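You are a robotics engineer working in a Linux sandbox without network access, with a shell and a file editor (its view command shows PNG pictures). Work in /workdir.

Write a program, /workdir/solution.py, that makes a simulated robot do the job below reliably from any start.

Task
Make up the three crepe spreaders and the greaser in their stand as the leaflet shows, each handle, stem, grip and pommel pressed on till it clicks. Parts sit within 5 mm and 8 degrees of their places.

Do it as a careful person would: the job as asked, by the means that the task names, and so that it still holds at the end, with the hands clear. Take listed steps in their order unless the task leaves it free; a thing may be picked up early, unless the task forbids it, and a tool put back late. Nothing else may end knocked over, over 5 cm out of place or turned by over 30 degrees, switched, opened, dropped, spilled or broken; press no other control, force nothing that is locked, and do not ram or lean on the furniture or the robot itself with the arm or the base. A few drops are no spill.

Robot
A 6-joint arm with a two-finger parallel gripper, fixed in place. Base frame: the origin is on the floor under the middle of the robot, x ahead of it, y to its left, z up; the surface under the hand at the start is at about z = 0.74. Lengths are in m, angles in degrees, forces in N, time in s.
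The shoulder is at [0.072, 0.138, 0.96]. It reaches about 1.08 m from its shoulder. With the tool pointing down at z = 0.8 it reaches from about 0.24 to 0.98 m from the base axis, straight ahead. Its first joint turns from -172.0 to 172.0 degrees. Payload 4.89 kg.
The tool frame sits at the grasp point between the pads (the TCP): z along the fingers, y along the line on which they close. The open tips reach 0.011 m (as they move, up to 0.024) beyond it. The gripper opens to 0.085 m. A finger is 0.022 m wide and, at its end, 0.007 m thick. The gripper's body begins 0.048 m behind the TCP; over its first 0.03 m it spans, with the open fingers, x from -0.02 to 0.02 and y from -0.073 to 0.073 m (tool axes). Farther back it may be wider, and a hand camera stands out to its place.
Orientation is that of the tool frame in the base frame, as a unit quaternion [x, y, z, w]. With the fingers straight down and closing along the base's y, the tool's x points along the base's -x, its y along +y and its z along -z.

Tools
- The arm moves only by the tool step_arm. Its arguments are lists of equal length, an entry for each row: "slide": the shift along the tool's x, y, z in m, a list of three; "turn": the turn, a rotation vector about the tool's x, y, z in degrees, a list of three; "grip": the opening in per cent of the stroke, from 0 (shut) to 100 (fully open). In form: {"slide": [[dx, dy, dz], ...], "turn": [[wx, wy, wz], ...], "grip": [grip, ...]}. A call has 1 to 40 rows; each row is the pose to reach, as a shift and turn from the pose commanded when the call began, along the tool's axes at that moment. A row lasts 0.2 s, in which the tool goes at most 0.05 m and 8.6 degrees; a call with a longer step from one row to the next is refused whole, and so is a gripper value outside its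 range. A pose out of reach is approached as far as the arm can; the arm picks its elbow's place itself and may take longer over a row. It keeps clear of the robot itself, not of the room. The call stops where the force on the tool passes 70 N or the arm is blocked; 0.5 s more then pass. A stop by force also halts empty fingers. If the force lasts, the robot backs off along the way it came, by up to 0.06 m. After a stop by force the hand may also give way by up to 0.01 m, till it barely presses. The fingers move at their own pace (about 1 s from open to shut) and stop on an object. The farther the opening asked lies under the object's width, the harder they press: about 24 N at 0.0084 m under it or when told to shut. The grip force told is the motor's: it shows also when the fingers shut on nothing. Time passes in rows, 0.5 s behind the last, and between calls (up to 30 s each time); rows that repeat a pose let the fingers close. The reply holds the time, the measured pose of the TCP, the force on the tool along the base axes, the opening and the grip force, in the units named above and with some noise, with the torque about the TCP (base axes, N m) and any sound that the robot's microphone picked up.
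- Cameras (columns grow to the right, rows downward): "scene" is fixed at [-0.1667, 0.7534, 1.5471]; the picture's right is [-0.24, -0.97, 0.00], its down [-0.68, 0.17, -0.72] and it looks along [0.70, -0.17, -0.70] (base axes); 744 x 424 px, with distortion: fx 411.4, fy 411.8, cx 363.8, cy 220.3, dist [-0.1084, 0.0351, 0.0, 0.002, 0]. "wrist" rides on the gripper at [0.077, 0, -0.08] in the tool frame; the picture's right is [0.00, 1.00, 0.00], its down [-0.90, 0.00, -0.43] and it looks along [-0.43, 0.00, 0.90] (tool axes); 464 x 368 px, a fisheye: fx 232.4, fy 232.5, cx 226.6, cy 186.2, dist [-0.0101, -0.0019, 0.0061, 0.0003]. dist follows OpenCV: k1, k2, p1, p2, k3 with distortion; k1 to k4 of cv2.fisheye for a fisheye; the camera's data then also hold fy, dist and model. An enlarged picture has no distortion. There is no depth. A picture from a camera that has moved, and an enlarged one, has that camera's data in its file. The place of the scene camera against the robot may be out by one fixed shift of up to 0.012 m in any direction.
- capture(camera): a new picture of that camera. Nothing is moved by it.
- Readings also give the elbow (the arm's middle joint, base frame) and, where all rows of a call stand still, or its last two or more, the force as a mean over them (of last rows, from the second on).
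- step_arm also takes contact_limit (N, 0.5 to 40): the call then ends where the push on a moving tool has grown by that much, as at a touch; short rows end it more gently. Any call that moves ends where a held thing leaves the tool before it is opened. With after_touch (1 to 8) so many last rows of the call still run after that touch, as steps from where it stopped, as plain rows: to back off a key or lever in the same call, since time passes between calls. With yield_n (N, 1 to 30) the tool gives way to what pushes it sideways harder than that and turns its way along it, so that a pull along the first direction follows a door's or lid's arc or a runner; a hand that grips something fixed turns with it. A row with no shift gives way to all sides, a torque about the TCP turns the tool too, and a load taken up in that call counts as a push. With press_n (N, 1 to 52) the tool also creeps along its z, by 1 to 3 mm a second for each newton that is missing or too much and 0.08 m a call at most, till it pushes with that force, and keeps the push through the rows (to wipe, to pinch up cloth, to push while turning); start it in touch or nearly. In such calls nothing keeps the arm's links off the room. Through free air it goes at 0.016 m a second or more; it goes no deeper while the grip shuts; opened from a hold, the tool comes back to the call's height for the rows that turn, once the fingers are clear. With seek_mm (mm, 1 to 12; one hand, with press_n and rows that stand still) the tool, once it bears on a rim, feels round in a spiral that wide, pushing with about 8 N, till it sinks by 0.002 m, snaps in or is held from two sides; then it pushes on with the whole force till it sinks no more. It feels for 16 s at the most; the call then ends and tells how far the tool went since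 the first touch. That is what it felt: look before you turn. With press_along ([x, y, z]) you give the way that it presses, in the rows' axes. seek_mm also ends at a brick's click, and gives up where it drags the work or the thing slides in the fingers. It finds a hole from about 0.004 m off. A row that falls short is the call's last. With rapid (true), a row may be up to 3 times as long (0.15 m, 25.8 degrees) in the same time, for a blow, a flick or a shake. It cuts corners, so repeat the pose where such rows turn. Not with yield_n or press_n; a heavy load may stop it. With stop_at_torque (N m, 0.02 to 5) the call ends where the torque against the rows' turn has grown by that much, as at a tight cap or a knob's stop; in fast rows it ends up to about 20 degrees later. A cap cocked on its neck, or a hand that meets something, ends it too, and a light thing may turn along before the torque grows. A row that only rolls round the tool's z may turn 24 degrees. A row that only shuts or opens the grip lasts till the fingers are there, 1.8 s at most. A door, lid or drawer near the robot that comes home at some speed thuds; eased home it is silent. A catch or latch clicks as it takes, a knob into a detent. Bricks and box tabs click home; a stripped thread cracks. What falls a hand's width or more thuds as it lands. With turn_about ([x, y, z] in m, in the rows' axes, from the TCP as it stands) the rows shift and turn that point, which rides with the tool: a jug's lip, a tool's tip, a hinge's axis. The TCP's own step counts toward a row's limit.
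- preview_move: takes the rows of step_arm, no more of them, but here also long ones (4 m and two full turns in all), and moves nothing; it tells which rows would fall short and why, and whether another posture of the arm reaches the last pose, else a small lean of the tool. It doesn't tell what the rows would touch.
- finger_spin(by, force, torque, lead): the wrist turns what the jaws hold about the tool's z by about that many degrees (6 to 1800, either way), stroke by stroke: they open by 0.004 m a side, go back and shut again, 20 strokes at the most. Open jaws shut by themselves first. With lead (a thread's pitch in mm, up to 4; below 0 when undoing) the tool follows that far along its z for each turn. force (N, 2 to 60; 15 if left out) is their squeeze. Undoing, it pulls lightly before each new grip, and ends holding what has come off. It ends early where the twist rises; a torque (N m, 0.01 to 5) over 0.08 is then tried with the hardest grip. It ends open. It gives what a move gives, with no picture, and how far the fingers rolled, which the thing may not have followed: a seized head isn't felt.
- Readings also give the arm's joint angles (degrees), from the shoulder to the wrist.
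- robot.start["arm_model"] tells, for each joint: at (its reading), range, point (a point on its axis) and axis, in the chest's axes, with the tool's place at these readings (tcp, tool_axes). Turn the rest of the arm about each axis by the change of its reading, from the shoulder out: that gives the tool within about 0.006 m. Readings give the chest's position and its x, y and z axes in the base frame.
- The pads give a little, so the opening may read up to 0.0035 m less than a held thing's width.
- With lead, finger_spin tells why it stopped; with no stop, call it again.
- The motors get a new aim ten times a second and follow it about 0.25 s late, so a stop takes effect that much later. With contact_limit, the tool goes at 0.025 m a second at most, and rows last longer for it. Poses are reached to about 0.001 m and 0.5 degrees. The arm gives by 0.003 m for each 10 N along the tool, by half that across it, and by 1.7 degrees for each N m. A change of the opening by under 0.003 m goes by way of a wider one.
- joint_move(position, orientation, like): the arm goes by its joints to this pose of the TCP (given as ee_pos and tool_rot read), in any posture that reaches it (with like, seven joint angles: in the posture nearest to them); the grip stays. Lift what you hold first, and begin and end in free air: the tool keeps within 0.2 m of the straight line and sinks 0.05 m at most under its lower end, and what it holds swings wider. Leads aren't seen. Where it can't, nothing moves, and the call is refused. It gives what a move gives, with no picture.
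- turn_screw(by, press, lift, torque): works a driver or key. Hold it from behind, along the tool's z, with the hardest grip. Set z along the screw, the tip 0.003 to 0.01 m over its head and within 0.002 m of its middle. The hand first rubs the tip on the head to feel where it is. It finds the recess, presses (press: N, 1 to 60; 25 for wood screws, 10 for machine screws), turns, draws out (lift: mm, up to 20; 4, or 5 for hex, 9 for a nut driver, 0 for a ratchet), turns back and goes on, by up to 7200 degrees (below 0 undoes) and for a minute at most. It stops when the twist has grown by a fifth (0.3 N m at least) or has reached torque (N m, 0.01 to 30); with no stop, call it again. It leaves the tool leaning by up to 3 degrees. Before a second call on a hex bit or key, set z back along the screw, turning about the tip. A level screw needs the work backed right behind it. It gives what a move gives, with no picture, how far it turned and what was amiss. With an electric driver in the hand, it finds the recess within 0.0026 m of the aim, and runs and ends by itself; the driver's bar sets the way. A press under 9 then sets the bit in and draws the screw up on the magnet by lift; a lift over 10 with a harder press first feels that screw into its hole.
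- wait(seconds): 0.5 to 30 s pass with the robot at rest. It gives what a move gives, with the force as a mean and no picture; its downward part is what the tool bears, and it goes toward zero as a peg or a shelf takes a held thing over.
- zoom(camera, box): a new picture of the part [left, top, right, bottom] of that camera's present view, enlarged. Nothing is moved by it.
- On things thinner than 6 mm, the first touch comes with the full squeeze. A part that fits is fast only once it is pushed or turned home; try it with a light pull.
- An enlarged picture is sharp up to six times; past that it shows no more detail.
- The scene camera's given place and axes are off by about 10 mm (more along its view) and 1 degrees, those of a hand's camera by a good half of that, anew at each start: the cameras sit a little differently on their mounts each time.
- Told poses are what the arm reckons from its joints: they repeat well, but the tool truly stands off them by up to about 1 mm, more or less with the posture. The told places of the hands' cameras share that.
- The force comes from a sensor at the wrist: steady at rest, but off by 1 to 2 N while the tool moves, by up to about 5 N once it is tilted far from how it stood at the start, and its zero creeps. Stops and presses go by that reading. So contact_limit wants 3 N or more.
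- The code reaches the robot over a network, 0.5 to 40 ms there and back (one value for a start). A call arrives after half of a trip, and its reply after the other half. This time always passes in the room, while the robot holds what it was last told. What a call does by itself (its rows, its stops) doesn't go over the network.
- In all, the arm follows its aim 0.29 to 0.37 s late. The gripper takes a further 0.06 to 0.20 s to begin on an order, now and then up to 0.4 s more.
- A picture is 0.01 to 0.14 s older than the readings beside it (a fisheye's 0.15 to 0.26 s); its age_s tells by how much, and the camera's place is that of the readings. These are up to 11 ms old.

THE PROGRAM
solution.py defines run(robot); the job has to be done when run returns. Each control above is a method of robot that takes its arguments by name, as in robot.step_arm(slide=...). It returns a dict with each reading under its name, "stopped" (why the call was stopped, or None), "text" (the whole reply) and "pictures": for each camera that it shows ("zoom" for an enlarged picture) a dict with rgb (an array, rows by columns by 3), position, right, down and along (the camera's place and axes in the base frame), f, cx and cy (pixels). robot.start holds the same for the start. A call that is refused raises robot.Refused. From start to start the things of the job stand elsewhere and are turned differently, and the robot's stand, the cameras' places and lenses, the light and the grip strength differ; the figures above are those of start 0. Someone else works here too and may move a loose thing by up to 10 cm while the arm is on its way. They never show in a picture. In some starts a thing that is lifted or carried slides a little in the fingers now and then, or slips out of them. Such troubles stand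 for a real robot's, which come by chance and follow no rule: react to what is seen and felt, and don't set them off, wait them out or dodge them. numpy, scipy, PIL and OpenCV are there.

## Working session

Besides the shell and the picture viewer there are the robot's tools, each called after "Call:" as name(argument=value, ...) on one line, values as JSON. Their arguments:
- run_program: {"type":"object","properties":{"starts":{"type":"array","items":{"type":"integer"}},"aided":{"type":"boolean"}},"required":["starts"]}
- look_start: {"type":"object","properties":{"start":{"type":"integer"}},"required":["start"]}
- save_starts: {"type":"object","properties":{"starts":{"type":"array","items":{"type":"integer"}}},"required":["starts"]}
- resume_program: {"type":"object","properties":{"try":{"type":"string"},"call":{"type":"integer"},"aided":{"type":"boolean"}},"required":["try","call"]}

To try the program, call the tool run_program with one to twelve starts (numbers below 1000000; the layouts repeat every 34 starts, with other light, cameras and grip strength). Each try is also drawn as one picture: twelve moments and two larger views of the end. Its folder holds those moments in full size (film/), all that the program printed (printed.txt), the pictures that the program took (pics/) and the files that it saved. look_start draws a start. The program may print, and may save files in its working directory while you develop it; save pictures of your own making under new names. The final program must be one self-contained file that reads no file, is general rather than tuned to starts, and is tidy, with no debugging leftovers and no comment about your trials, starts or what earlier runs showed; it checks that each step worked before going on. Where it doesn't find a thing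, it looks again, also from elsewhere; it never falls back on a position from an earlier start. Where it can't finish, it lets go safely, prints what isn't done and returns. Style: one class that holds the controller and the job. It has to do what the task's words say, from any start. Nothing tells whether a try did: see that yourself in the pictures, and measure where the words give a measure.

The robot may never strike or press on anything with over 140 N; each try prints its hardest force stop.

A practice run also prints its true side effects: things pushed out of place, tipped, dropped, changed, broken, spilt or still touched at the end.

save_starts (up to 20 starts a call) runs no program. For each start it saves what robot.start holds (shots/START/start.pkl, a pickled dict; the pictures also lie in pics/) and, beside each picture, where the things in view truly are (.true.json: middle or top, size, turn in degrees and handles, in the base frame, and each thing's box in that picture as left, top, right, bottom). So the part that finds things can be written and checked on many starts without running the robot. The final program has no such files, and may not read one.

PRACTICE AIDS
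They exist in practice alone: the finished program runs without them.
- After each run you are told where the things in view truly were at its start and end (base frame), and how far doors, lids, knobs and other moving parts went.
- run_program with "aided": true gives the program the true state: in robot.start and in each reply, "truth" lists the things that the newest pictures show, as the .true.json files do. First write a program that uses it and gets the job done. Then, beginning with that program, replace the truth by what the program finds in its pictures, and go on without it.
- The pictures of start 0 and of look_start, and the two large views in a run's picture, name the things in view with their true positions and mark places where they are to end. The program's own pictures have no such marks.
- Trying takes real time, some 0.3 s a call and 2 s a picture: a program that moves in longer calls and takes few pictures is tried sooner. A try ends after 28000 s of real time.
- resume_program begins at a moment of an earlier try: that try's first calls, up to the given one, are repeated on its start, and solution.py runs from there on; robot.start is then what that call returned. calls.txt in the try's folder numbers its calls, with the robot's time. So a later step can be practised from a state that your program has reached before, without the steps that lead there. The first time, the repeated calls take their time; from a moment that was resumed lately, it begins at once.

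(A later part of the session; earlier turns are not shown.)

Call:
run_program(starts=[27,28,29,30,31,32,33])

```text
start 27: the program ran to its end; ended at 563 s after 322 calls; force stops 0; side effects: none; picture: runs/029_start27/film.png
truly, at the start (base frame, m): spreader stand middle [0.523, 0.43, 0.756], turned 44.0 degrees; short spreader bar middle [0.411, 0.614, 0.76], turned -45.0 degrees; medium spreader bar middle [0.339, 0.481, 0.76], turned -41.0 degrees; long spreader bar middle [0.213, 0.7, 0.76], turned 127.0 degrees; felt puck middle [0.852, 0.435, 0.754], turned -29.0 degrees; short spreader handle middle [0.781, 0.257, 0.81], turned -48.0 degrees; red grip middle [0.477, 0.202, 0.757], turned 48.0 degrees; medium spreader handle middle [0.704, 0.343, 0.822], turned -48.0 degrees; green grip middle [0.598, 0.26, 0.757], turned -38.0 degrees; long spreader handle middle [0.743, 0.3, 0.835], turned -48.0 degrees; blue grip middle [0.543, 0.205, 0.757], turned -63.0 degrees; greaser stem middle [0.822, 0.21, 0.797], turned -48.0 degrees; black pommel middle [0.638, 0.132, 0.756], turned 127.0 degrees
truly, at the end (base frame, m): spreader stand middle [0.523, 0.43, 0.756], turned 44.0 degrees; short spreader bar middle [0.438, 0.357, 0.774], turned -136.0 degrees; medium spreader bar middle [0.486, 0.403, 0.774], turned -136.0 degrees; long spreader bar middle [0.534, 0.45, 0.774], turned 44.0 degrees; felt puck middle [0.591, 0.503, 0.775], turned -41.0 degrees; short spreader handle middle [0.438, 0.357, 0.842], turned -31.0 degrees; red grip middle [0.438, 0.357, 0.895], turned 51.0 degrees; medium spreader handle middle [0.486, 0.403, 0.854], turned -39.0 degrees; green grip middle [0.486, 0.403, 0.92], turned -24.0 degrees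; long spreader handle middle [0.534, 0.45, 0.867], turned -31.0 degrees; blue grip middle [0.535, 0.45, 0.945], turned -42.0 degrees; greaser stem middle [0.591, 0.503, 0.81], turned -54.0 degrees; black pommel middle [0.591, 0.503, 0.848], turned 126.0 degrees
The spreaders and the greaser are made up.

start 28: the program ran to its end; ended at 540 s after 313 calls; force stops 0; side effects: none; picture: runs/029_start28/film.png
truly, at the start (base frame, m): spreader stand middle [0.459, 0.465, 0.756], turned -132.0 degrees; short spreader bar middle [0.294, 0.539, 0.76], turned -62.0 degrees; medium spreader bar middle [0.353, 0.679, 0.76], turned -122.0 degrees; long spreader bar middle [0.125, 0.567, 0.76], turned -33.0 degrees; felt puck middle [0.558, 0.25, 0.754], turned -141.0 degrees; short spreader handle middle [0.756, 0.262, 0.81], turned -38.0 degrees; red grip middle [0.572, 0.089, 0.757], turned -50.0 degrees; medium spreader handle middle [0.664, 0.333, 0.822], turned -38.0 degrees; green grip middle [0.772, 0.492, 0.757], turned 179.0 degrees; long spreader handle middle [0.71, 0.298, 0.835], turned -38.0 degrees; blue grip middle [0.425, 0.157, 0.757], turned -180.0 degrees; greaser stem middle [0.805, 0.224, 0.797], turned -38.0 degrees; black pommel middle [0.923, 0.453, 0.756], turned 93.0 degrees
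truly, at the end (base frame, m): spreader stand middle [0.459, 0.465, 0.756], turned -132.0 degrees; short spreader bar middle [0.538, 0.544, 0.774], turned -132.0 degrees; medium spreader bar middle [0.493, 0.494, 0.774], turned -132.0 degrees; long spreader bar middle [0.448, 0.444, 0.774], turned -132.0 degrees; felt puck middle [0.397, 0.388, 0.775], turned -146.0 degrees; short spreader handle middle [0.537, 0.544, 0.842], turned -4.0 degrees; red grip middle [0.537, 0.544, 0.895], turned -3.0 degrees; medium spreader handle middle [0.493, 0.495, 0.854], turned -11.0 degrees; green grip middle [0.493, 0.495, 0.92], turned -169.0 degrees; long spreader handle middle [0.448, 0.445, 0.867], turned -19.0 degrees; blue grip middle [0.448, 0.445, 0.945], turned -147.0 degrees; greaser stem middle [0.397, 0.388, 0.81], turned -42.0 degrees; black pommel middle [0.397, 0.388, 0.848], turned 104.0 degrees
The spreaders and the greaser are made up.

start 29: the program ran to its end; ended at 661 s after 354 calls; force stops 0; side effects: none; picture: runs/029_start29/film.png
truly, at the start (base frame, m): spreader stand middle [0.547, 0.391, 0.756], turned -129.0 degrees; short spreader bar middle [0.379, 0.686, 0.76], turned 177.0 degrees; medium spreader bar middle [0.441, 0.571, 0.76], turned -71.0 degrees; long spreader bar middle [0.275, 0.742, 0.76], turned -71.0 degrees; felt puck middle [0.782, 0.045, 0.754], turned 13.0 degrees; short spreader handle middle [0.836, 0.229, 0.81], turned -46.0 degrees; red grip middle [0.986, 0.348, 0.757], turned -48.0 degrees; medium spreader handle middle [0.756, 0.313, 0.822], turned -46.0 degrees; green grip middle [0.82, 0.377, 0.757], turned -104.0 degrees; long spreader handle middle [0.796, 0.271, 0.835], turned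 -46.0 degrees; blue grip middle [0.699, 0.137, 0.757], turned 31.0 degrees; greaser stem middle [0.879, 0.184, 0.797], turned -46.0 degrees; black pommel middle [0.528, 0.132, 0.756], turned -25.0 degrees
truly, at the end (base frame, m): spreader stand middle [0.547, 0.391, 0.756], turned -129.0 degrees; short spreader bar middle [0.622, 0.474, 0.774], turned 51.0 degrees; medium spreader bar middle [0.58, 0.422, 0.774], turned -129.0 degrees; long spreader bar middle [0.537, 0.37, 0.774], turned -129.0 degrees; felt puck middle [0.49, 0.312, 0.775], turned 29.0 degrees; short spreader handle middle [0.622, 0.474, 0.842], turned -23.0 degrees; red grip middle [0.622, 0.474, 0.895], turned -132.0 degrees; medium spreader handle middle [0.58, 0.422, 0.854], turned -32.0 degrees; green grip middle [0.58, 0.422, 0.92], turned -90.0 degrees; long spreader handle middle [0.537, 0.37, 0.867], turned -32.0 degrees; blue grip middle [0.537, 0.37, 0.945], turned 59.0 degrees; greaser stem middle [0.49, 0.312, 0.81], turned -47.0 degrees; black pommel middle [0.49, 0.312, 0.848], turned -19.0 degrees
Looking again: the long bar slipped out of the fingers.
Looking again: the short bar slipped out of the fingers.
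The spreaders and the greaser are made up.

start 30: the program ran to its end; ended at 574 s after 306 calls; force stops 0; side effects: none; picture: runs/029_start30/film.png
truly, at the start (base frame, m): spreader stand middle [0.549, 0.616, 0.756], turned -43.0 degrees; short spreader bar middle [0.261, 0.803, 0.76], turned 138.0 degrees; medium spreader bar middle [0.365, 0.73, 0.76], turned -29.0 degrees; long spreader bar middle [0.242, 0.893, 0.76], turned -50.0 degrees; felt puck middle [0.393, 0.424, 0.754], turned -42.0 degrees; short spreader handle middle [0.829, 0.396, 0.81], turned -26.0 degrees; red grip middle [0.725, 0.252, 0.757], turned 159.0 degrees; medium spreader handle middle [0.725, 0.446, 0.822], turned -26.0 degrees; green grip middle [0.872, 0.676, 0.757], turned 167.0 degrees; long spreader handle middle [0.777, 0.421, 0.835], turned -26.0 degrees; blue grip middle [0.475, 0.434, 0.757], turned -83.0 degrees; greaser stem middle [0.885, 0.369, 0.797], turned -26.0 degrees; black pommel middle [0.535, 0.333, 0.756], turned 19.0 degrees
truly, at the end (base frame, m): spreader stand middle [0.549, 0.616, 0.756], turned -43.0 degrees; short spreader bar middle [0.471, 0.696, 0.774], turned 137.0 degrees; medium spreader bar middle [0.521, 0.651, 0.774], turned -43.0 degrees; long spreader bar middle [0.569, 0.605, 0.774], turned -43.0 degrees; felt puck middle [0.625, 0.553, 0.775], turned -68.0 degrees; short spreader handle middle [0.471, 0.696, 0.842], turned 39.0 degrees; red grip middle [0.471, 0.696, 0.895], turned -117.0 degrees; medium spreader handle middle [0.521, 0.651, 0.854], turned -34.0 degrees; green grip middle [0.521, 0.651, 0.92], turned 56.0 degrees; long spreader handle middle [0.569, 0.605, 0.867], turned -5.0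 degrees; blue grip middle [0.569, 0.605, 0.945], turned -82.0 degrees; greaser stem middle [0.625, 0.553, 0.81], turned -43.0 degrees; black pommel middle [0.625, 0.553, 0.848], turned -2.0 degrees
The spreaders and the greaser are made up.

start 31: the program ran to its end; ended at 585 s after 300 calls; force stops 0; side effects: none; picture: runs/029_start31/film.png
truly, at the start (base frame, m): spreader stand middle [0.471, 0.513, 0.756], turned 47.0 degrees; short spreader bar middle [0.391, 0.694, 0.76], turned 98.0 degrees; medium spreader bar middle [0.482, 0.825, 0.76], turned 148.0 degrees; long spreader bar middle [0.219, 0.866, 0.76], turned 127.0 degrees; felt puck middle [0.661, 0.176, 0.754], turned 78.0 degrees; short spreader handle middle [0.84, 0.454, 0.81], turned -32.0 degrees; red grip middle [0.708, 0.42, 0.757], turned 179.0 degrees; medium spreader handle middle [0.741, 0.515, 0.822], turned -32.0 degrees; green grip middle [0.774, 0.363, 0.757], turned -168.0 degrees; long spreader handle middle [0.79, 0.484, 0.835], turned -32.0 degrees; blue grip middle [0.963, 0.339, 0.757], turned 4.0 degrees; greaser stem middle [0.892, 0.421, 0.797], turned -32.0 degrees; black pommel middle [0.756, 0.149, 0.756], turned 113.0 degrees
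truly, at the end (base frame, m): spreader stand middle [0.471, 0.513, 0.756], turned 47.0 degrees; short spreader bar middle [0.389, 0.435, 0.774], turned 47.0 degrees; medium spreader bar middle [0.435, 0.484, 0.774], turned 47.0 degrees; long spreader bar middle [0.481, 0.534, 0.774], turned 47.0 degrees; felt puck middle [0.532, 0.59, 0.775], turned 174.0 degrees; short spreader handle middle [0.389, 0.435, 0.842], turned -12.0 degrees; red grip middle [0.389, 0.435, 0.895], turned -164.0 degrees; medium spreader handle middle [0.435, 0.484, 0.854], turned -21.0 degrees; green grip middle [0.435, 0.484, 0.92], turned -144.0 degrees; long spreader handle middle [0.481, 0.534, 0.867], turned -21.0 degrees; blue grip middle [0.481, 0.533, 0.945], turned 28.0 degrees; greaser stem middle [0.532, 0.59, 0.81], turned -125.0 degrees; black pommel middle [0.532, 0.59, 0.848], turned 114.0 degrees
The spreaders and the greaser are made up.

start 32: the program ran to its end; ended at 563 s after 308 calls; force stops 0; side effects: none; picture: runs/029_start32/film.png
truly, at the start (base frame, m): spreader stand middle [0.623, 0.111, 0.756], turned -94.0 degrees; short spreader bar middle [0.614, 0.345, 0.76], turned -90.0 degrees; medium spreader bar middle [0.564, 0.302, 0.76], turned -85.0 degrees; long spreader bar middle [0.555, 0.472, 0.76], turned 45.0 degrees; felt puck middle [0.524, -0.269, 0.754], turned -12.0 degrees; short spreader handle middle [0.79, -0.235, 0.81], turned -91.0 degrees; red grip middle [0.665, -0.083, 0.757], turned 13.0 degrees; medium spreader handle middle [0.792, -0.119, 0.822], turned -91.0 degrees; green grip middle [0.465, -0.057, 0.757], turned -49.0 degrees; long spreader handle middle [0.791, -0.177, 0.835], turned -91.0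 degrees; blue grip middle [0.738, -0.368, 0.757], turned -60.0 degrees; greaser stem middle [0.79, -0.297, 0.797], turned -91.0 degrees; black pommel middle [0.597, -0.186, 0.756], turned 37.0 degrees; drilled block middle [0.791, -0.209, 0.758], turned -91.0 degrees
truly, at the end (base frame, m): spreader stand middle [0.623, 0.111, 0.756], turned -94.0 degrees; short spreader bar middle [0.637, 0.222, 0.774], turned -94.0 degrees; medium spreader bar middle [0.632, 0.155, 0.774], turned -94.0 degrees; long spreader bar middle [0.627, 0.089, 0.774], turned 85.0 degrees; felt puck middle [0.623, 0.014, 0.775], turned -9.0 degrees; short spreader handle middle [0.637, 0.222, 0.842], turned -27.0 degrees; red grip middle [0.637, 0.222, 0.895], turned 128.0 degrees; medium spreader handle middle [0.632, 0.155, 0.854], turned -36.0 degrees; green grip middle [0.632, 0.155, 0.92], turned 7.0 degrees; long spreader handle middle [0.627, 0.089, 0.867], turned -74.0 degrees; blue grip middle [0.627, 0.089, 0.945], turned 11.0 degrees; greaser stem middle [0.623, 0.014, 0.81], turned -109.0 degrees; black pommel middle [0.623, 0.014, 0.848], turned 18.0 degrees
The spreaders and the greaser are made up.

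start 33: the program ran to its end; ended at 548 s after 303 calls; force stops 0; side effects: none; picture: runs/029_start33/film.png
truly, at the start (base frame, m): spreader stand middle [0.576, 0.435, 0.756], turned -44.0 degrees; short spreader bar middle [0.429, 0.595, 0.76], turned 174.0 degrees; medium spreader bar middle [0.443, 0.734, 0.76], turned 33.0 degrees; long spreader bar middle [0.299, 0.679, 0.76], turned 36.0 degrees; felt puck middle [0.588, 0.143, 0.754], turned 35.0 degrees; short spreader handle middle [0.82, 0.174, 0.81], turned -72.0 degrees; red grip middle [0.769, 0.513, 0.757], turned -83.0 degrees; medium spreader handle middle [0.785, 0.285, 0.822], turned -72.0 degrees; green grip middle [0.916, 0.483, 0.757], turned 164.0 degrees; long spreader handle middle [0.802, 0.229, 0.835], turned -72.0 degrees; blue grip middle [0.39, 0.391, 0.757], turned -35.0 degrees; greaser stem middle [0.839, 0.115, 0.797], turned -72.0 degrees; black pommel middle [0.511, 0.21, 0.756], turned -87.0 degrees
truly, at the end (base frame, m): spreader stand middle [0.576, 0.435, 0.756], turned -44.0 degrees; short spreader bar middle [0.499, 0.517, 0.774], turned 136.0 degrees; medium spreader bar middle [0.548, 0.47, 0.774], turned -44.0 degrees; long spreader bar middle [0.595, 0.424, 0.774], turned -44.0 degrees; felt puck middle [0.65, 0.371, 0.775], turned 44.0 degrees; short spreader handle middle [0.499, 0.517, 0.842], turned -59.0 degrees; red grip middle [0.499, 0.517, 0.895], turned -112.0 degrees; medium spreader handle middle [0.547, 0.47, 0.855], turned -73.0 degrees; green grip middle [0.547, 0.469, 0.92], turned 158.0 degrees; long spreader handle middle [0.595, 0.424, 0.867], turned -51.0 degrees; blue grip middle [0.595, 0.423, 0.945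], turned -42.0 degrees; greaser stem middle [0.65, 0.371, 0.81], turned -67.0 degrees; black pommel middle [0.65, 0.371, 0.848], turned -94.0 degrees
The spreaders and the greaser are made up.
```

View /workdir/runs/029_start29/film.png

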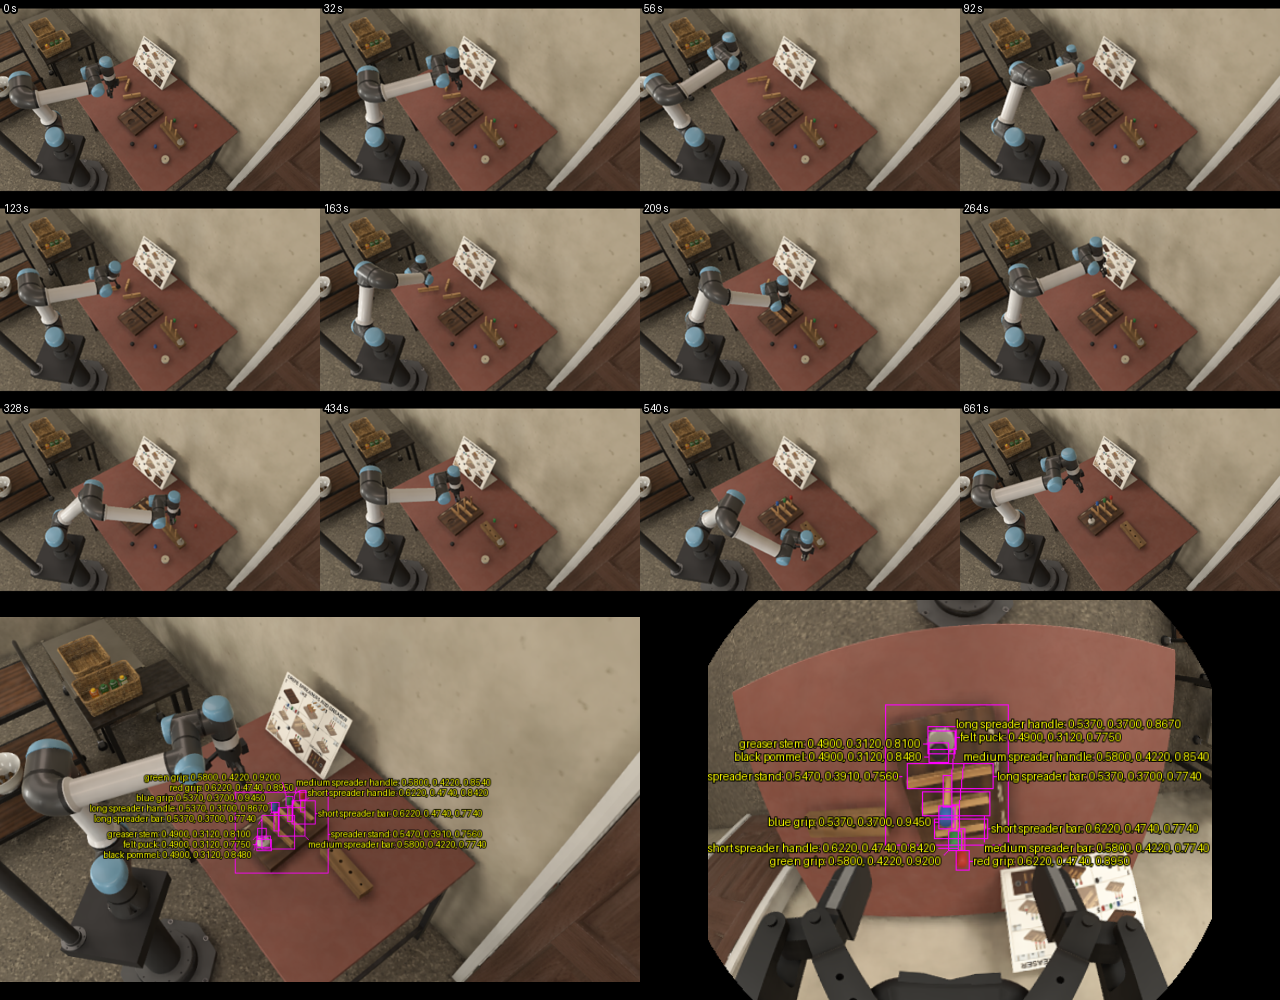

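```bash
cd /workdir; ls runs/029_start33 runs/029_start33/film; head -5 runs/029_start33/calls.txt | cut -c1-250; cat runs/029_start33/printed.txt; ls runs/029_start33/pics | head -8
```

```text
runs/029_start33:
calls.txt
film
film.png
pics
printed.txt
solution.py

runs/029_start33/film:
00_0s.png
01_24s.png
02_52s.png
03_80s.png
04_108s.png
05_140s.png
06_180s.png
07_225s.png
08_279s.png
09_373s.png
10_460s.png
11_548s.png
1 0.1 s capture
2 4.6 s step_arm
3 4.6 s zoom
4 4.8 s zoom
5 9.4 s step_arm
The spreaders and the greaser are made up.
000_scene.json
000_scene.png
000_wrist.json
000_wrist.png
001_scene.json
001_scene.png
003_zoom.json
003_zoom.png
```

Call:
run_program(starts=[1205,1206,1207,1208,1209,1210,1211,1212,1213,1214,1215,1216])

```text
start 1205: the program ran to its end; ended at 560 s after 302 calls; force stops 0; side effects: none; picture: runs/030_start1205/film.png
truly, at the start (base frame, m): spreader stand middle [0.55, 0.582, 0.756], turned -58.0 degrees; short spreader bar middle [0.454, 0.798, 0.76], turned -60.0 degrees; medium spreader bar middle [0.28, 0.654, 0.76], turned -35.0 degrees; long spreader bar middle [0.203, 0.717, 0.76], turned -60.0 degrees; felt puck middle [0.722, 0.171, 0.754], turned 154.0 degrees; short spreader handle middle [0.83, 0.353, 0.81], turned -46.0 degrees; red grip middle [0.957, 0.327, 0.757], turned 74.0 degrees; medium spreader handle middle [0.749, 0.436, 0.822], turned -46.0 degrees; green grip middle [0.688, 0.26, 0.757], turned -149.0 degrees; long spreader handle middle [0.789, 0.394, 0.835], turned -46.0 degrees; blue grip middle [0.418, 0.399, 0.757], turned -99.0 degrees; greaser stem middle [0.873, 0.308, 0.797], turned -46.0 degrees; black pommel middle [0.626, 0.355, 0.756], turned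 107.0 degrees
truly, at the end (base frame, m): spreader stand middle [0.55, 0.582, 0.756], turned -58.0 degrees; short spreader bar middle [0.496, 0.679, 0.774], turned -58.0 degrees; medium spreader bar middle [0.532, 0.622, 0.774], turned -58.0 degrees; long spreader bar middle [0.567, 0.565, 0.774], turned -58.0 degrees; felt puck middle [0.607, 0.501, 0.775], turned -137.0 degrees; short spreader handle middle [0.496, 0.679, 0.842], turned 10.0 degrees; red grip middle [0.496, 0.679, 0.895], turned 117.0 degrees; medium spreader handle middle [0.532, 0.622, 0.854], turned -1.0 degrees; green grip middle [0.532, 0.622, 0.92], turned -80.0 degrees; long spreader handle middle [0.567, 0.565, 0.867], turned -31.0 degrees; blue grip middle [0.567, 0.565, 0.945], turned -97.0 degrees; greaser stem middle [0.607, 0.501, 0.81], turned 17.0 degrees; black pommel middle [0.607, 0.501, 0.848], turned 66.0 degrees
The spreaders and the greaser are made up.

start 1206: the program ran to its end; ended at 564 s after 312 calls; force stops 0; side effects: none; picture: runs/030_start1206/film.png
truly, at the start (base frame, m): spreader stand middle [0.609, 0.284, 0.756], turned 134.0 degrees; short spreader bar middle [0.376, 0.708, 0.76], turned -98.0 degrees; medium spreader bar middle [0.375, 0.403, 0.76], turned -41.0 degrees; long spreader bar middle [0.563, 0.595, 0.76], turned -137.0 degrees; felt puck middle [0.779, 0.103, 0.754], turned -103.0 degrees; short spreader handle middle [0.895, 0.229, 0.81], turned -45.0 degrees; red grip middle [0.682, 0.45, 0.757], turned -158.0 degrees; medium spreader handle middle [0.813, 0.311, 0.822], turned -45.0 degrees; green grip middle [0.909, 0.102, 0.757], turned -30.0 degrees; long spreader handle middle [0.854, 0.27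, 0.835], turned -45.0 degrees; blue grip middle [0.921, 0.3, 0.757], turned -111.0 degrees; greaser stem middle [0.939, 0.185, 0.797], turned -45.0 degrees; black pommel middle [0.955, 0.067, 0.756], turned -91.0 degrees
truly, at the end (base frame, m): spreader stand middle [0.609, 0.284, 0.756], turned 134.0 degrees; short spreader bar middle [0.681, 0.199, 0.774], turned -46.0 degrees; medium spreader bar middle [0.635, 0.247, 0.774], turned -46.0 degrees; long spreader bar middle [0.589, 0.295, 0.774], turned -46.0 degrees; felt puck middle [0.537, 0.35, 0.775], turned -99.0 degrees; short spreader handle middle [0.681, 0.199, 0.842], turned -46.0 degrees; red grip middle [0.681, 0.199, 0.895], turned 171.0 degrees; medium spreader handle middle [0.635, 0.247, 0.854], turned -54.0 degrees; green grip middle [0.635, 0.247, 0.92], turned 44.0 degrees; long spreader handle middle [0.589, 0.295, 0.867], turned -38.0 degrees; blue grip middle [0.589, 0.295, 0.945], turned -134.0 degrees; greaser stem middle [0.537, 0.35, 0.81], turned -47.0 degrees; black pommel middle [0.537, 0.35, 0.848], turned -85.0 degrees
The spreaders and the greaser are made up.

start 1207: the program ran to its end; ended at 831 s after 340 calls; force stops 0; side effects: none; picture: runs/030_start1207/film.png
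truly, at the start (base frame, m): spreader stand middle [0.777, -0.333, 0.756], turned -135.0 degrees; short spreader bar middle [0.904, -0.107, 0.76], turned -137.0 degrees; medium spreader bar middle [0.853, -0.139, 0.76], turned -142.0 degrees; long spreader bar middle [0.98, -0.081, 0.76], turned 21.0 degrees; felt puck middle [0.399, -0.447, 0.754], turned -53.0 degrees; short spreader handle middle [0.541, -0.55, 0.81], turned -135.0 degrees; red grip middle [0.601, -0.762, 0.757], turned 155.0 degrees; medium spreader handle middle [0.624, -0.469, 0.822], turned -135.0 degrees; green grip middle [0.48, -0.669, 0.757], turned 114.0 degrees; long spreader handle middle [0.583, -0.509, 0.835], turned -135.0 degrees; blue grip middle [0.325, -0.586, 0.757], turned 35.0 degrees; greaser stem middle [0.497, -0.593, 0.797], turned -135.0 degrees; black pommel middle [0.459, -0.201, 0.756], turned 173.0 degrees
truly, at the end (base frame, m): spreader stand middle [0.777, -0.333, 0.756], turned -135.0 degrees; short spreader bar middle [0.86, -0.257, 0.774], turned -135.0 degrees; medium spreader bar middle [0.813, -0.305, 0.774], turned -135.0 degrees; long spreader bar middle [0.766, -0.352, 0.774], turned 45.0 degrees; felt puck middle [0.399, -0.447, 0.754], turned -53.0 degrees; short spreader handle middle [0.86, -0.257, 0.842], turned -82.0 degrees; red grip middle [0.976, -0.372, 0.751], turned -126.0 degrees; medium spreader handle middle [0.813, -0.306, 0.854], turned -87.0 degrees; green grip middle [0.814, -0.306, 0.92], turned -111.0 degrees; long spreader handle middle [0.766, -0.352, 0.867], turned -119.0 degrees; blue grip middle [0.766, -0.352, 0.945], turned 73.0 degrees; greaser stem middle [0.497, -0.593, 0.797], turned -135.0 degrees; black pommel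 middle [0.459, -0.201, 0.756], turned 173.0 degrees
Looking again: the red grip slipped out of the fingers.
Stopped: the red grip would not go into its place.
Not in place: red grip, felt puck, greaser stem, black pommel.

start 1208: the program ran to its end; ended at 575 s after 313 calls; force stops 0; side effects: none; picture: runs/030_start1208/film.png
truly, at the start (base frame, m): spreader stand middle [0.606, 0.487, 0.756], turned -51.0 degrees; short spreader bar middle [0.351, 0.584, 0.76], turned -49.0 degrees; medium spreader bar middle [0.432, 0.59, 0.76], turned -45.0 degrees; long spreader bar middle [0.355, 0.813, 0.76], turned -143.0 degrees; felt puck middle [0.373, 0.431, 0.754], turned 84.0 degrees; short spreader handle middle [0.906, 0.292, 0.81], turned -42.0 degrees; red grip middle [0.582, 0.222, 0.757], turned 85.0 degrees; medium spreader handle middle [0.819, 0.368, 0.822], turned -42.0 degrees; green grip middle [0.815, 0.205, 0.757], turned -164.0 degrees; long spreader handle middle [0.863, 0.33, 0.835], turned -42.0 degrees; blue grip middle [0.575, 0.111, 0.757], turned 61.0 degrees; greaser stem middle [0.953, 0.25, 0.797], turned -42.0 degrees; black pommel middle [0.524, 0.249, 0.756], turned 133.0 degrees
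truly, at the end (base frame, m): spreader stand middle [0.606, 0.487, 0.756], turned -51.0 degrees; short spreader bar middle [0.539, 0.577, 0.774], turned -51.0 degrees; medium spreader bar middle [0.581, 0.526, 0.774], turned -51.0 degrees; long spreader bar middle [0.624, 0.474, 0.774], turned 129.0 degrees; felt puck middle [0.672, 0.414, 0.775], turned 47.0 degrees; short spreader handle middle [0.539, 0.577, 0.842], turned 18.0 degrees; red grip middle [0.54, 0.577, 0.895], turned 162.0 degrees; medium spreader handle middle [0.581, 0.526, 0.854], turned -58.0 degrees; green grip middle [0.581, 0.526, 0.92], turned -177.0 degrees; long spreader handle middle [0.624, 0.474, 0.867], turned -20.0 degrees; blue grip middle [0.624, 0.474, 0.945], turned 93.0 degrees; greaser stem middle [0.672, 0.414, 0.81], turned 24.0 degrees; black pommel middle [0.672, 0.414, 0.848], turned 120.0 degrees
The spreaders and the greaser are made up.

start 1209: the program ran to its end; ended at 557 s after 302 calls; force stops 0; side effects: none; picture: runs/030_start1209/film.png
truly, at the start (base frame, m): spreader stand middle [0.456, 0.426, 0.756], turned 133.0 degrees; short spreader bar middle [0.386, 0.711, 0.76], turned 125.0 degrees; medium spreader bar middle [0.453, 0.697, 0.76], turned 133.0 degrees; long spreader bar middle [0.21, 0.838, 0.76], turned -9.0 degrees; felt puck middle [0.623, 0.184, 0.754], turned 45.0 degrees; short spreader handle middle [0.763, 0.435, 0.81], turned -45.0 degrees; red grip middle [0.591, 0.582, 0.757], turned 14.0 degrees; medium spreader handle middle [0.681, 0.516, 0.822], turned -45.0 degrees; green grip middle [0.598, 0.284, 0.757], turned 124.0 degrees; long spreader handle middle [0.722, 0.475, 0.835], turned -45.0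 degrees; blue grip middle [0.758, 0.323, 0.757], turned -43.0 degrees; greaser stem middle [0.808, 0.391, 0.797], turned -45.0 degrees; black pommel middle [0.875, 0.609, 0.756], turned -124.0 degrees; drilled block middle [0.745, 0.453, 0.758], turned -45.0 degrees
truly, at the end (base frame, m): spreader stand middle [0.456, 0.426, 0.756], turned 133.0 degrees; short spreader bar middle [0.528, 0.34, 0.774], turned 134.0 degrees; medium spreader bar middle [0.482, 0.389, 0.774], turned 133.0 degrees; long spreader bar middle [0.436, 0.438, 0.774], turned -47.0 degrees; felt puck middle [0.385, 0.493, 0.775], turned 44.0 degrees; short spreader handle middle [0.528, 0.34, 0.842], turned -64.0 degrees; red grip middle [0.528, 0.34, 0.895], turned -25.0 degrees; medium spreader handle middle [0.482, 0.389, 0.854], turned -70.0 degrees; green grip middle [0.482, 0.389, 0.92], turned 24.0 degrees; long spreader handle middle [0.436, 0.437, 0.867], turned -33.0 degrees; blue grip middle [0.436, 0.437, 0.945], turned -23.0 degrees; greaser stem middle [0.385, 0.493, 0.81], turned -62.0 degrees; black pommel middle [0.385, 0.493, 0.848], turned -118.0 degrees
The spreaders and the greaser are made up.

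start 1210: the program ran to its end; ended at 640 s after 359 calls; force stops 0; side effects: none; picture: runs/030_start1210/film.png
truly, at the start (base frame, m): spreader stand middle [0.533, 0.618, 0.756], turned -46.0 degrees; short spreader bar middle [0.292, 0.833, 0.76], turned -110.0 degrees; medium spreader bar middle [0.29, 0.571, 0.76], turned -45.0 degrees; long spreader bar middle [0.174, 0.55, 0.76], turned -59.0 degrees; felt puck middle [0.526, 0.347, 0.754], turned 168.0 degrees; short spreader handle middle [0.717, 0.342, 0.81], turned -34.0 degrees; red grip middle [0.815, 0.474, 0.757], turned -127.0 degrees; medium spreader handle middle [0.62, 0.406, 0.822], turned -34.0 degrees; green grip middle [0.84, 0.254, 0.757], turned -20.0 degrees; long spreader handle middle [0.669, 0.374, 0.835], turned -34.0 degrees; blue grip middle [0.48, 0.409, 0.757], turned -72.0 degrees; greaser stem middle [0.769, 0.307, 0.797], turned -34.0 degrees; black pommel middle [0.609, 0.205, 0.756], turned -22.0 degrees
truly, at the end (base frame, m): spreader stand middle [0.533, 0.618, 0.756], turned -46.0 degrees; short spreader bar middle [0.459, 0.701, 0.774], turned -46.0 degrees; medium spreader bar middle [0.506, 0.654, 0.774], turned -46.0 degrees; long spreader bar middle [0.552, 0.606, 0.774], turned -46.0 degrees; felt puck middle [0.606, 0.551, 0.775], turned 152.0 degrees; short spreader handle middle [0.459, 0.702, 0.842], turned 23.0 degrees; red grip middle [0.459, 0.702, 0.895], turned -59.0 degrees; medium spreader handle middle [0.506, 0.654, 0.855], turned -121.0 degrees; green grip middle [0.506, 0.654, 0.92], turned 66.0 degrees; long spreader handle middle [0.552, 0.606, 0.867], turned -7.0 degrees; blue grip middle [0.553, 0.606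, 0.945], turned -30.0 degrees; greaser stem middle [0.606, 0.551, 0.81], turned 44.0 degrees; black pommel middle [0.606, 0.551, 0.848], turned -30.0 degrees
Looking again: the medium handle slipped out of the fingers.
The spreaders and the greaser are made up.

start 1211: the program ran to its end; ended at 567 s after 304 calls; force stops 0; side effects: none; picture: runs/030_start1211/film.png
truly, at the start (base frame, m): spreader stand middle [0.548, 0.567, 0.756], turned -42.0 degrees; short spreader bar middle [0.369, 0.682, 0.76], turned -64.0 degrees; medium spreader bar middle [0.406, 0.385, 0.76], turned -140.0 degrees; long spreader bar middle [0.327, 0.847, 0.76], turned 119.0 degrees; felt puck middle [0.732, 0.174, 0.754], turned 3.0 degrees; short spreader handle middle [0.856, 0.435, 0.81], turned -13.0 degrees; red grip middle [0.809, 0.117, 0.757], turned 16.0 degrees; medium spreader handle middle [0.743, 0.461, 0.822], turned -13.0 degrees; green grip middle [0.551, 0.282, 0.757], turned -116.0 degrees; long spreader handle middle [0.8, 0.448, 0.835], turned -13.0 degrees; blue grip middle [0.939, 0.274, 0.757], turned -17.0 degrees; greaser stem middle [0.917, 0.421, 0.797], turned -13.0 degrees; black pommel middle [0.647, 0.285, 0.756], turned 147.0 degrees
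truly, at the end (base frame, m): spreader stand middle [0.548, 0.567, 0.756], turned -42.0 degrees; short spreader bar middle [0.468, 0.647, 0.774], turned -42.0 degrees; medium spreader bar middle [0.518, 0.601, 0.774], turned -42.0 degrees; long spreader bar middle [0.567, 0.557, 0.774], turned 138.0 degrees; felt puck middle [0.624, 0.507, 0.775], turned 14.0 degrees; short spreader handle middle [0.469, 0.647, 0.842], turned -4.0 degrees; red grip middle [0.469, 0.647, 0.895], turned 19.0 degrees; medium spreader handle middle [0.518, 0.601, 0.854], turned -20.0 degrees; green grip middle [0.518, 0.601, 0.92], turned -128.0 degrees; long spreader handle middle [0.567, 0.557, 0.867], turned 3.0 degrees; blue grip middle [0.567, 0.557, 0.945], turned 17.0 degrees; greaser stem middle [0.624, 0.507, 0.81], turned 41.0 degrees; black pommel middle [0.624, 0.507, 0.848], turned 136.0 degrees
The spreaders and the greaser are made up.

start 1212: the program ran to its end; ended at 569 s after 305 calls; force stops 0; side effects: none; picture: runs/030_start1212/film.png
truly, at the start (base frame, m): spreader stand middle [0.603, 0.6, 0.756], turned 135.0 degrees; short spreader bar middle [0.249, 0.721, 0.76], turned -12.0 degrees; medium spreader bar middle [0.291, 0.549, 0.76], turned -28.0 degrees; long spreader bar middle [0.439, 0.784, 0.76], turned 136.0 degrees; felt puck middle [0.458, 0.464, 0.754], turned 134.0 degrees; short spreader handle middle [0.813, 0.333, 0.81], turned -45.0 degrees; red grip middle [0.748, 0.176, 0.757], turned 90.0 degrees; medium spreader handle middle [0.731, 0.415, 0.822], turned -45.0 degrees; green grip middle [0.621, 0.366, 0.757], turned 57.0 degrees; long spreader handle middle [0.772, 0.374, 0.835], turned -45.0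 degrees; blue grip middle [0.485, 0.395, 0.757], turned -62.0 degrees; greaser stem middle [0.857, 0.289, 0.797], turned -45.0 degrees; black pommel middle [0.878, 0.429, 0.756], turned -162.0 degrees
truly, at the end (base frame, m): spreader stand middle [0.603, 0.6, 0.756], turned 135.0 degrees; short spreader bar middle [0.677, 0.516, 0.774], turned -45.0 degrees; medium spreader bar middle [0.63, 0.564, 0.774], turned -45.0 degrees; long spreader bar middle [0.583, 0.611, 0.774], turned 135.0 degrees; felt puck middle [0.529, 0.664, 0.775], turned -180.0 degrees; short spreader handle middle [0.677, 0.516, 0.842], turned -52.0 degrees; red grip middle [0.677, 0.516, 0.895], turned 89.0 degrees; medium spreader handle middle [0.63, 0.564, 0.854], turned -63.0 degrees; green grip middle [0.63, 0.564, 0.92], turned 34.0 degrees; long spreader handle middle [0.583, 0.611, 0.867], turned -23.0 degrees; blue grip middle [0.583, 0.611, 0.945], turned -85.0 degrees; greaser stem middle [0.529, 0.664, 0.81], turned 38.0 degrees; black pommel middle [0.529, 0.664, 0.848], turned -170.0 degrees
The spreaders and the greaser are made up.

start 1213: the program ran to its end; ended at 536 s after 300 calls; force stops 0; side effects: none; picture: runs/030_start1213/film.png
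truly, at the start (base frame, m): spreader stand middle [0.501, 0.515, 0.756], turned -45.0 degrees; short spreader bar middle [0.204, 0.656, 0.76], turned 76.0 degrees; medium spreader bar middle [0.424, 0.724, 0.76], turned -53.0 degrees; long spreader bar middle [0.277, 0.867, 0.76], turned 152.0 degrees; felt puck middle [0.786, 0.556, 0.754], turned -69.0 degrees; short spreader handle middle [0.777, 0.336, 0.81], turned -62.0 degrees; red grip middle [0.603, 0.265, 0.757], turned -35.0 degrees; medium spreader handle middle [0.723, 0.439, 0.822], turned -62.0 degrees; green grip middle [0.643, 0.197, 0.757], turned 156.0 degrees; long spreader handle middle [0.75, 0.388, 0.835], turned -62.0 degrees; blue grip middle [0.643, 0.641, 0.757], turned 40.0 degrees; greaser stem middle [0.806, 0.282, 0.797], turned -62.0 degrees; black pommel middle [0.668, 0.578, 0.756], turned -120.0 degrees
truly, at the end (base frame, m): spreader stand middle [0.501, 0.515, 0.756], turned -45.0 degrees; short spreader bar middle [0.426, 0.598, 0.774], turned 135.0 degrees; medium spreader bar middle [0.472, 0.551, 0.774], turned -45.0 degrees; long spreader bar middle [0.52, 0.503, 0.774], turned 135.0 degrees; felt puck middle [0.574, 0.451, 0.775], turned -94.0 degrees; short spreader handle middle [0.426, 0.598, 0.842], turned 8.0 degrees; red grip middle [0.426, 0.598, 0.895], turned 40.0 degrees; medium spreader handle middle [0.472, 0.551, 0.854], turned -66.0 degrees; green grip middle [0.472, 0.551, 0.92], turned 149.0 degrees; long spreader handle middle [0.52, 0.503, 0.867], turned -44.0 degrees; blue grip middle [0.52, 0.503, 0.945], turned 17.0 degrees; greaser stem middle [0.574, 0.451, 0.81], turned 7.0 degrees; black pommel middle [0.574, 0.451, 0.848], turned -143.0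 degrees
The spreaders and the greaser are made up.

start 1214: the program ran to its end; ended at 1044 s after 368 calls; force stops 0; side effects: none; picture: runs/030_start1214/film.png
truly, at the start (base frame, m): spreader stand middle [0.627, 0.622, 0.756], turned -45.0 degrees; short spreader bar middle [0.351, 0.705, 0.76], turned 100.0 degrees; medium spreader bar middle [0.476, 0.844, 0.76], turned 77.0 degrees; long spreader bar middle [0.289, 0.848, 0.76], turned -66.0 degrees; felt puck middle [0.494, 0.518, 0.754], turned 20.0 degrees; short spreader handle middle [0.86, 0.406, 0.81], turned -45.0 degrees; red grip middle [0.925, 0.289, 0.757], turned 162.0 degrees; medium spreader handle middle [0.778, 0.488, 0.822], turned -45.0 degrees; green grip middle [0.866, 0.584, 0.757], turned 77.0 degrees; long spreader handle middle [0.819, 0.447, 0.835], turned -45.0 degrees; blue grip middle [0.649, 0.345, 0.757], turned 140.0 degrees; greaser stem middle [0.904, 0.362, 0.797], turned -45.0 degrees; black pommel middle [0.705, 0.365, 0.756], turned 177.0 degrees
truly, at the end (base frame, m): spreader stand middle [0.627, 0.622, 0.756], turned -45.0 degrees; short spreader bar middle [0.552, 0.705, 0.774], turned 135.0 degrees; medium spreader bar middle [0.599, 0.658, 0.774], turned 135.0 degrees; long spreader bar middle [0.647, 0.61, 0.774], turned -45.0 degrees; felt puck middle [0.702, 0.556, 0.775], turned -8.0 degrees; short spreader handle middle [0.552, 0.705, 0.842], turned -45.0 degrees; red grip middle [0.552, 0.705, 0.895], turned -71.0 degrees; medium spreader handle middle [0.599, 0.658, 0.855], turned -60.0 degrees; green grip middle [0.599, 0.657, 0.92], turned 71.0 degrees; long spreader handle middle [0.647, 0.61, 0.867],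 turned -30.0 degrees; blue grip middle [0.647, 0.61, 0.945], turned 155.0 degrees; greaser stem middle [0.889, 0.414, 0.774], turned 44.0 degrees; black pommel middle [0.705, 0.365, 0.756], turned 177.0 degrees
Looking again: the greaser stem slipped out of the fingers.
Stopped: the greaser stem would not go into its place.
Not in place: greaser stem, black pommel.

start 1215: the program ran to its end; ended at 598 s after 343 calls; force stops 0; side effects: none; picture: runs/030_start1215/film.png
truly, at the start (base frame, m): spreader stand middle [0.625, 0.482, 0.756], turned 168.0 degrees; short spreader bar middle [0.723, 0.816, 0.76], turned 121.0 degrees; medium spreader bar middle [0.722, 0.679, 0.76], turned -100.0 degrees; long spreader bar middle [0.523, 0.714, 0.76], turned -97.0 degrees; felt puck middle [0.617, 0.249, 0.754], turned -30.0 degrees; short spreader handle middle [0.719, 0.148, 0.81], turned -95.0 degrees; red grip middle [0.914, 0.057, 0.757], turned -176.0 degrees; medium spreader handle middle [0.729, 0.263, 0.822], turned -95.0 degrees; green grip middle [0.59, 0.171, 0.757], turned 22.0 degrees; long spreader handle middle [0.724, 0.206, 0.835], turned -95.0 degrees; blue grip middle [0.534, 0.269, 0.757], turned -130.0 degrees; greaser stem middle [0.714, 0.086, 0.797], turned -95.0 degrees; black pommel middle [0.436, 0.243, 0.756], turned 175.0 degrees
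truly, at the end (base frame, m): spreader stand middle [0.625, 0.482, 0.756], turned 168.0 degrees; short spreader bar middle [0.733, 0.452, 0.774], turned 168.0 degrees; medium spreader bar middle [0.668, 0.466, 0.774], turned -12.0 degrees; long spreader bar middle [0.602, 0.48, 0.774], turned -12.0 degrees; felt puck middle [0.527, 0.496, 0.775], turned -12.0 degrees; short spreader handle middle [0.733, 0.452, 0.842], turned -72.0 degrees; red grip middle [0.733, 0.452, 0.895], turned -142.0 degrees; medium spreader handle middle [0.668, 0.466, 0.854], turned -79.0 degrees; green grip middle [0.667, 0.466, 0.92], turned 40.0 degrees; long spreader handle middle [0.602, 0.48, 0.867], turned -66.0 degrees; blue grip middle [0.602, 0.48, 0.945], turned -112.0 degrees; greaser stem middle [0.527, 0.496, 0.81], turned -57.0 degrees; black pommel middle [0.527, 0.496, 0.848], turned -167.0 degrees
The spreaders and the greaser are made up.

start 1216: the program ran to its end; ended at 554 s after 307 calls; force stops 0; side effects: none; picture: runs/030_start1216/film.png
truly, at the start (base frame, m): spreader stand middle [0.463, 0.449, 0.756], turned 62.0 degrees; short spreader bar middle [0.288, 0.805, 0.76], turned 119.0 degrees; medium spreader bar middle [0.349, 0.611, 0.76], turned 145.0 degrees; long spreader bar middle [0.202, 0.647, 0.76], turned 87.0 degrees; felt puck middle [0.532, 0.227, 0.754], turned -69.0 degrees; short spreader handle middle [0.789, 0.335, 0.81], turned -45.0 degrees; red grip middle [0.849, 0.511, 0.757], turned -98.0 degrees; medium spreader handle middle [0.707, 0.417, 0.822], turned -45.0 degrees; green grip middle [0.591, 0.317, 0.757], turned -150.0 degrees; long spreader handle middle [0.748, 0.376, 0.835], turned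 -45.0 degrees; blue grip middle [0.675, 0.248, 0.757], turned 91.0 degrees; greaser stem middle [0.833, 0.291, 0.797], turned -45.0 degrees; black pommel middle [0.648, 0.188, 0.756], turned 142.0 degrees
truly, at the end (base frame, m): spreader stand middle [0.463, 0.449, 0.756], turned 62.0 degrees; short spreader bar middle [0.405, 0.353, 0.774], turned 62.0 degrees; medium spreader bar middle [0.437, 0.411, 0.774], turned 62.0 degrees; long spreader bar middle [0.467, 0.471, 0.774], turned 62.0 degrees; felt puck middle [0.503, 0.539, 0.775], turned -52.0 degrees; short spreader handle middle [0.405, 0.352, 0.842], turned -28.0 degrees; red grip middle [0.405, 0.352, 0.895], turned -88.0 degrees; medium spreader handle middle [0.437, 0.411, 0.854], turned -36.0 degrees; green grip middle [0.437, 0.411, 0.92], turned -133.0 degrees; long spreader handle middle [0.467, 0.471, 0.867], turned -29.0 degrees; blue grip middle [0.467, 0.471, 0.945], turned 107.0 degrees; greaser stem middle [0.503, 0.539, 0.81], turned -35.0 degrees; black pommel middle [0.503, 0.539, 0.848], turned 152.0 degrees
The spreaders and the greaser are made up.
```

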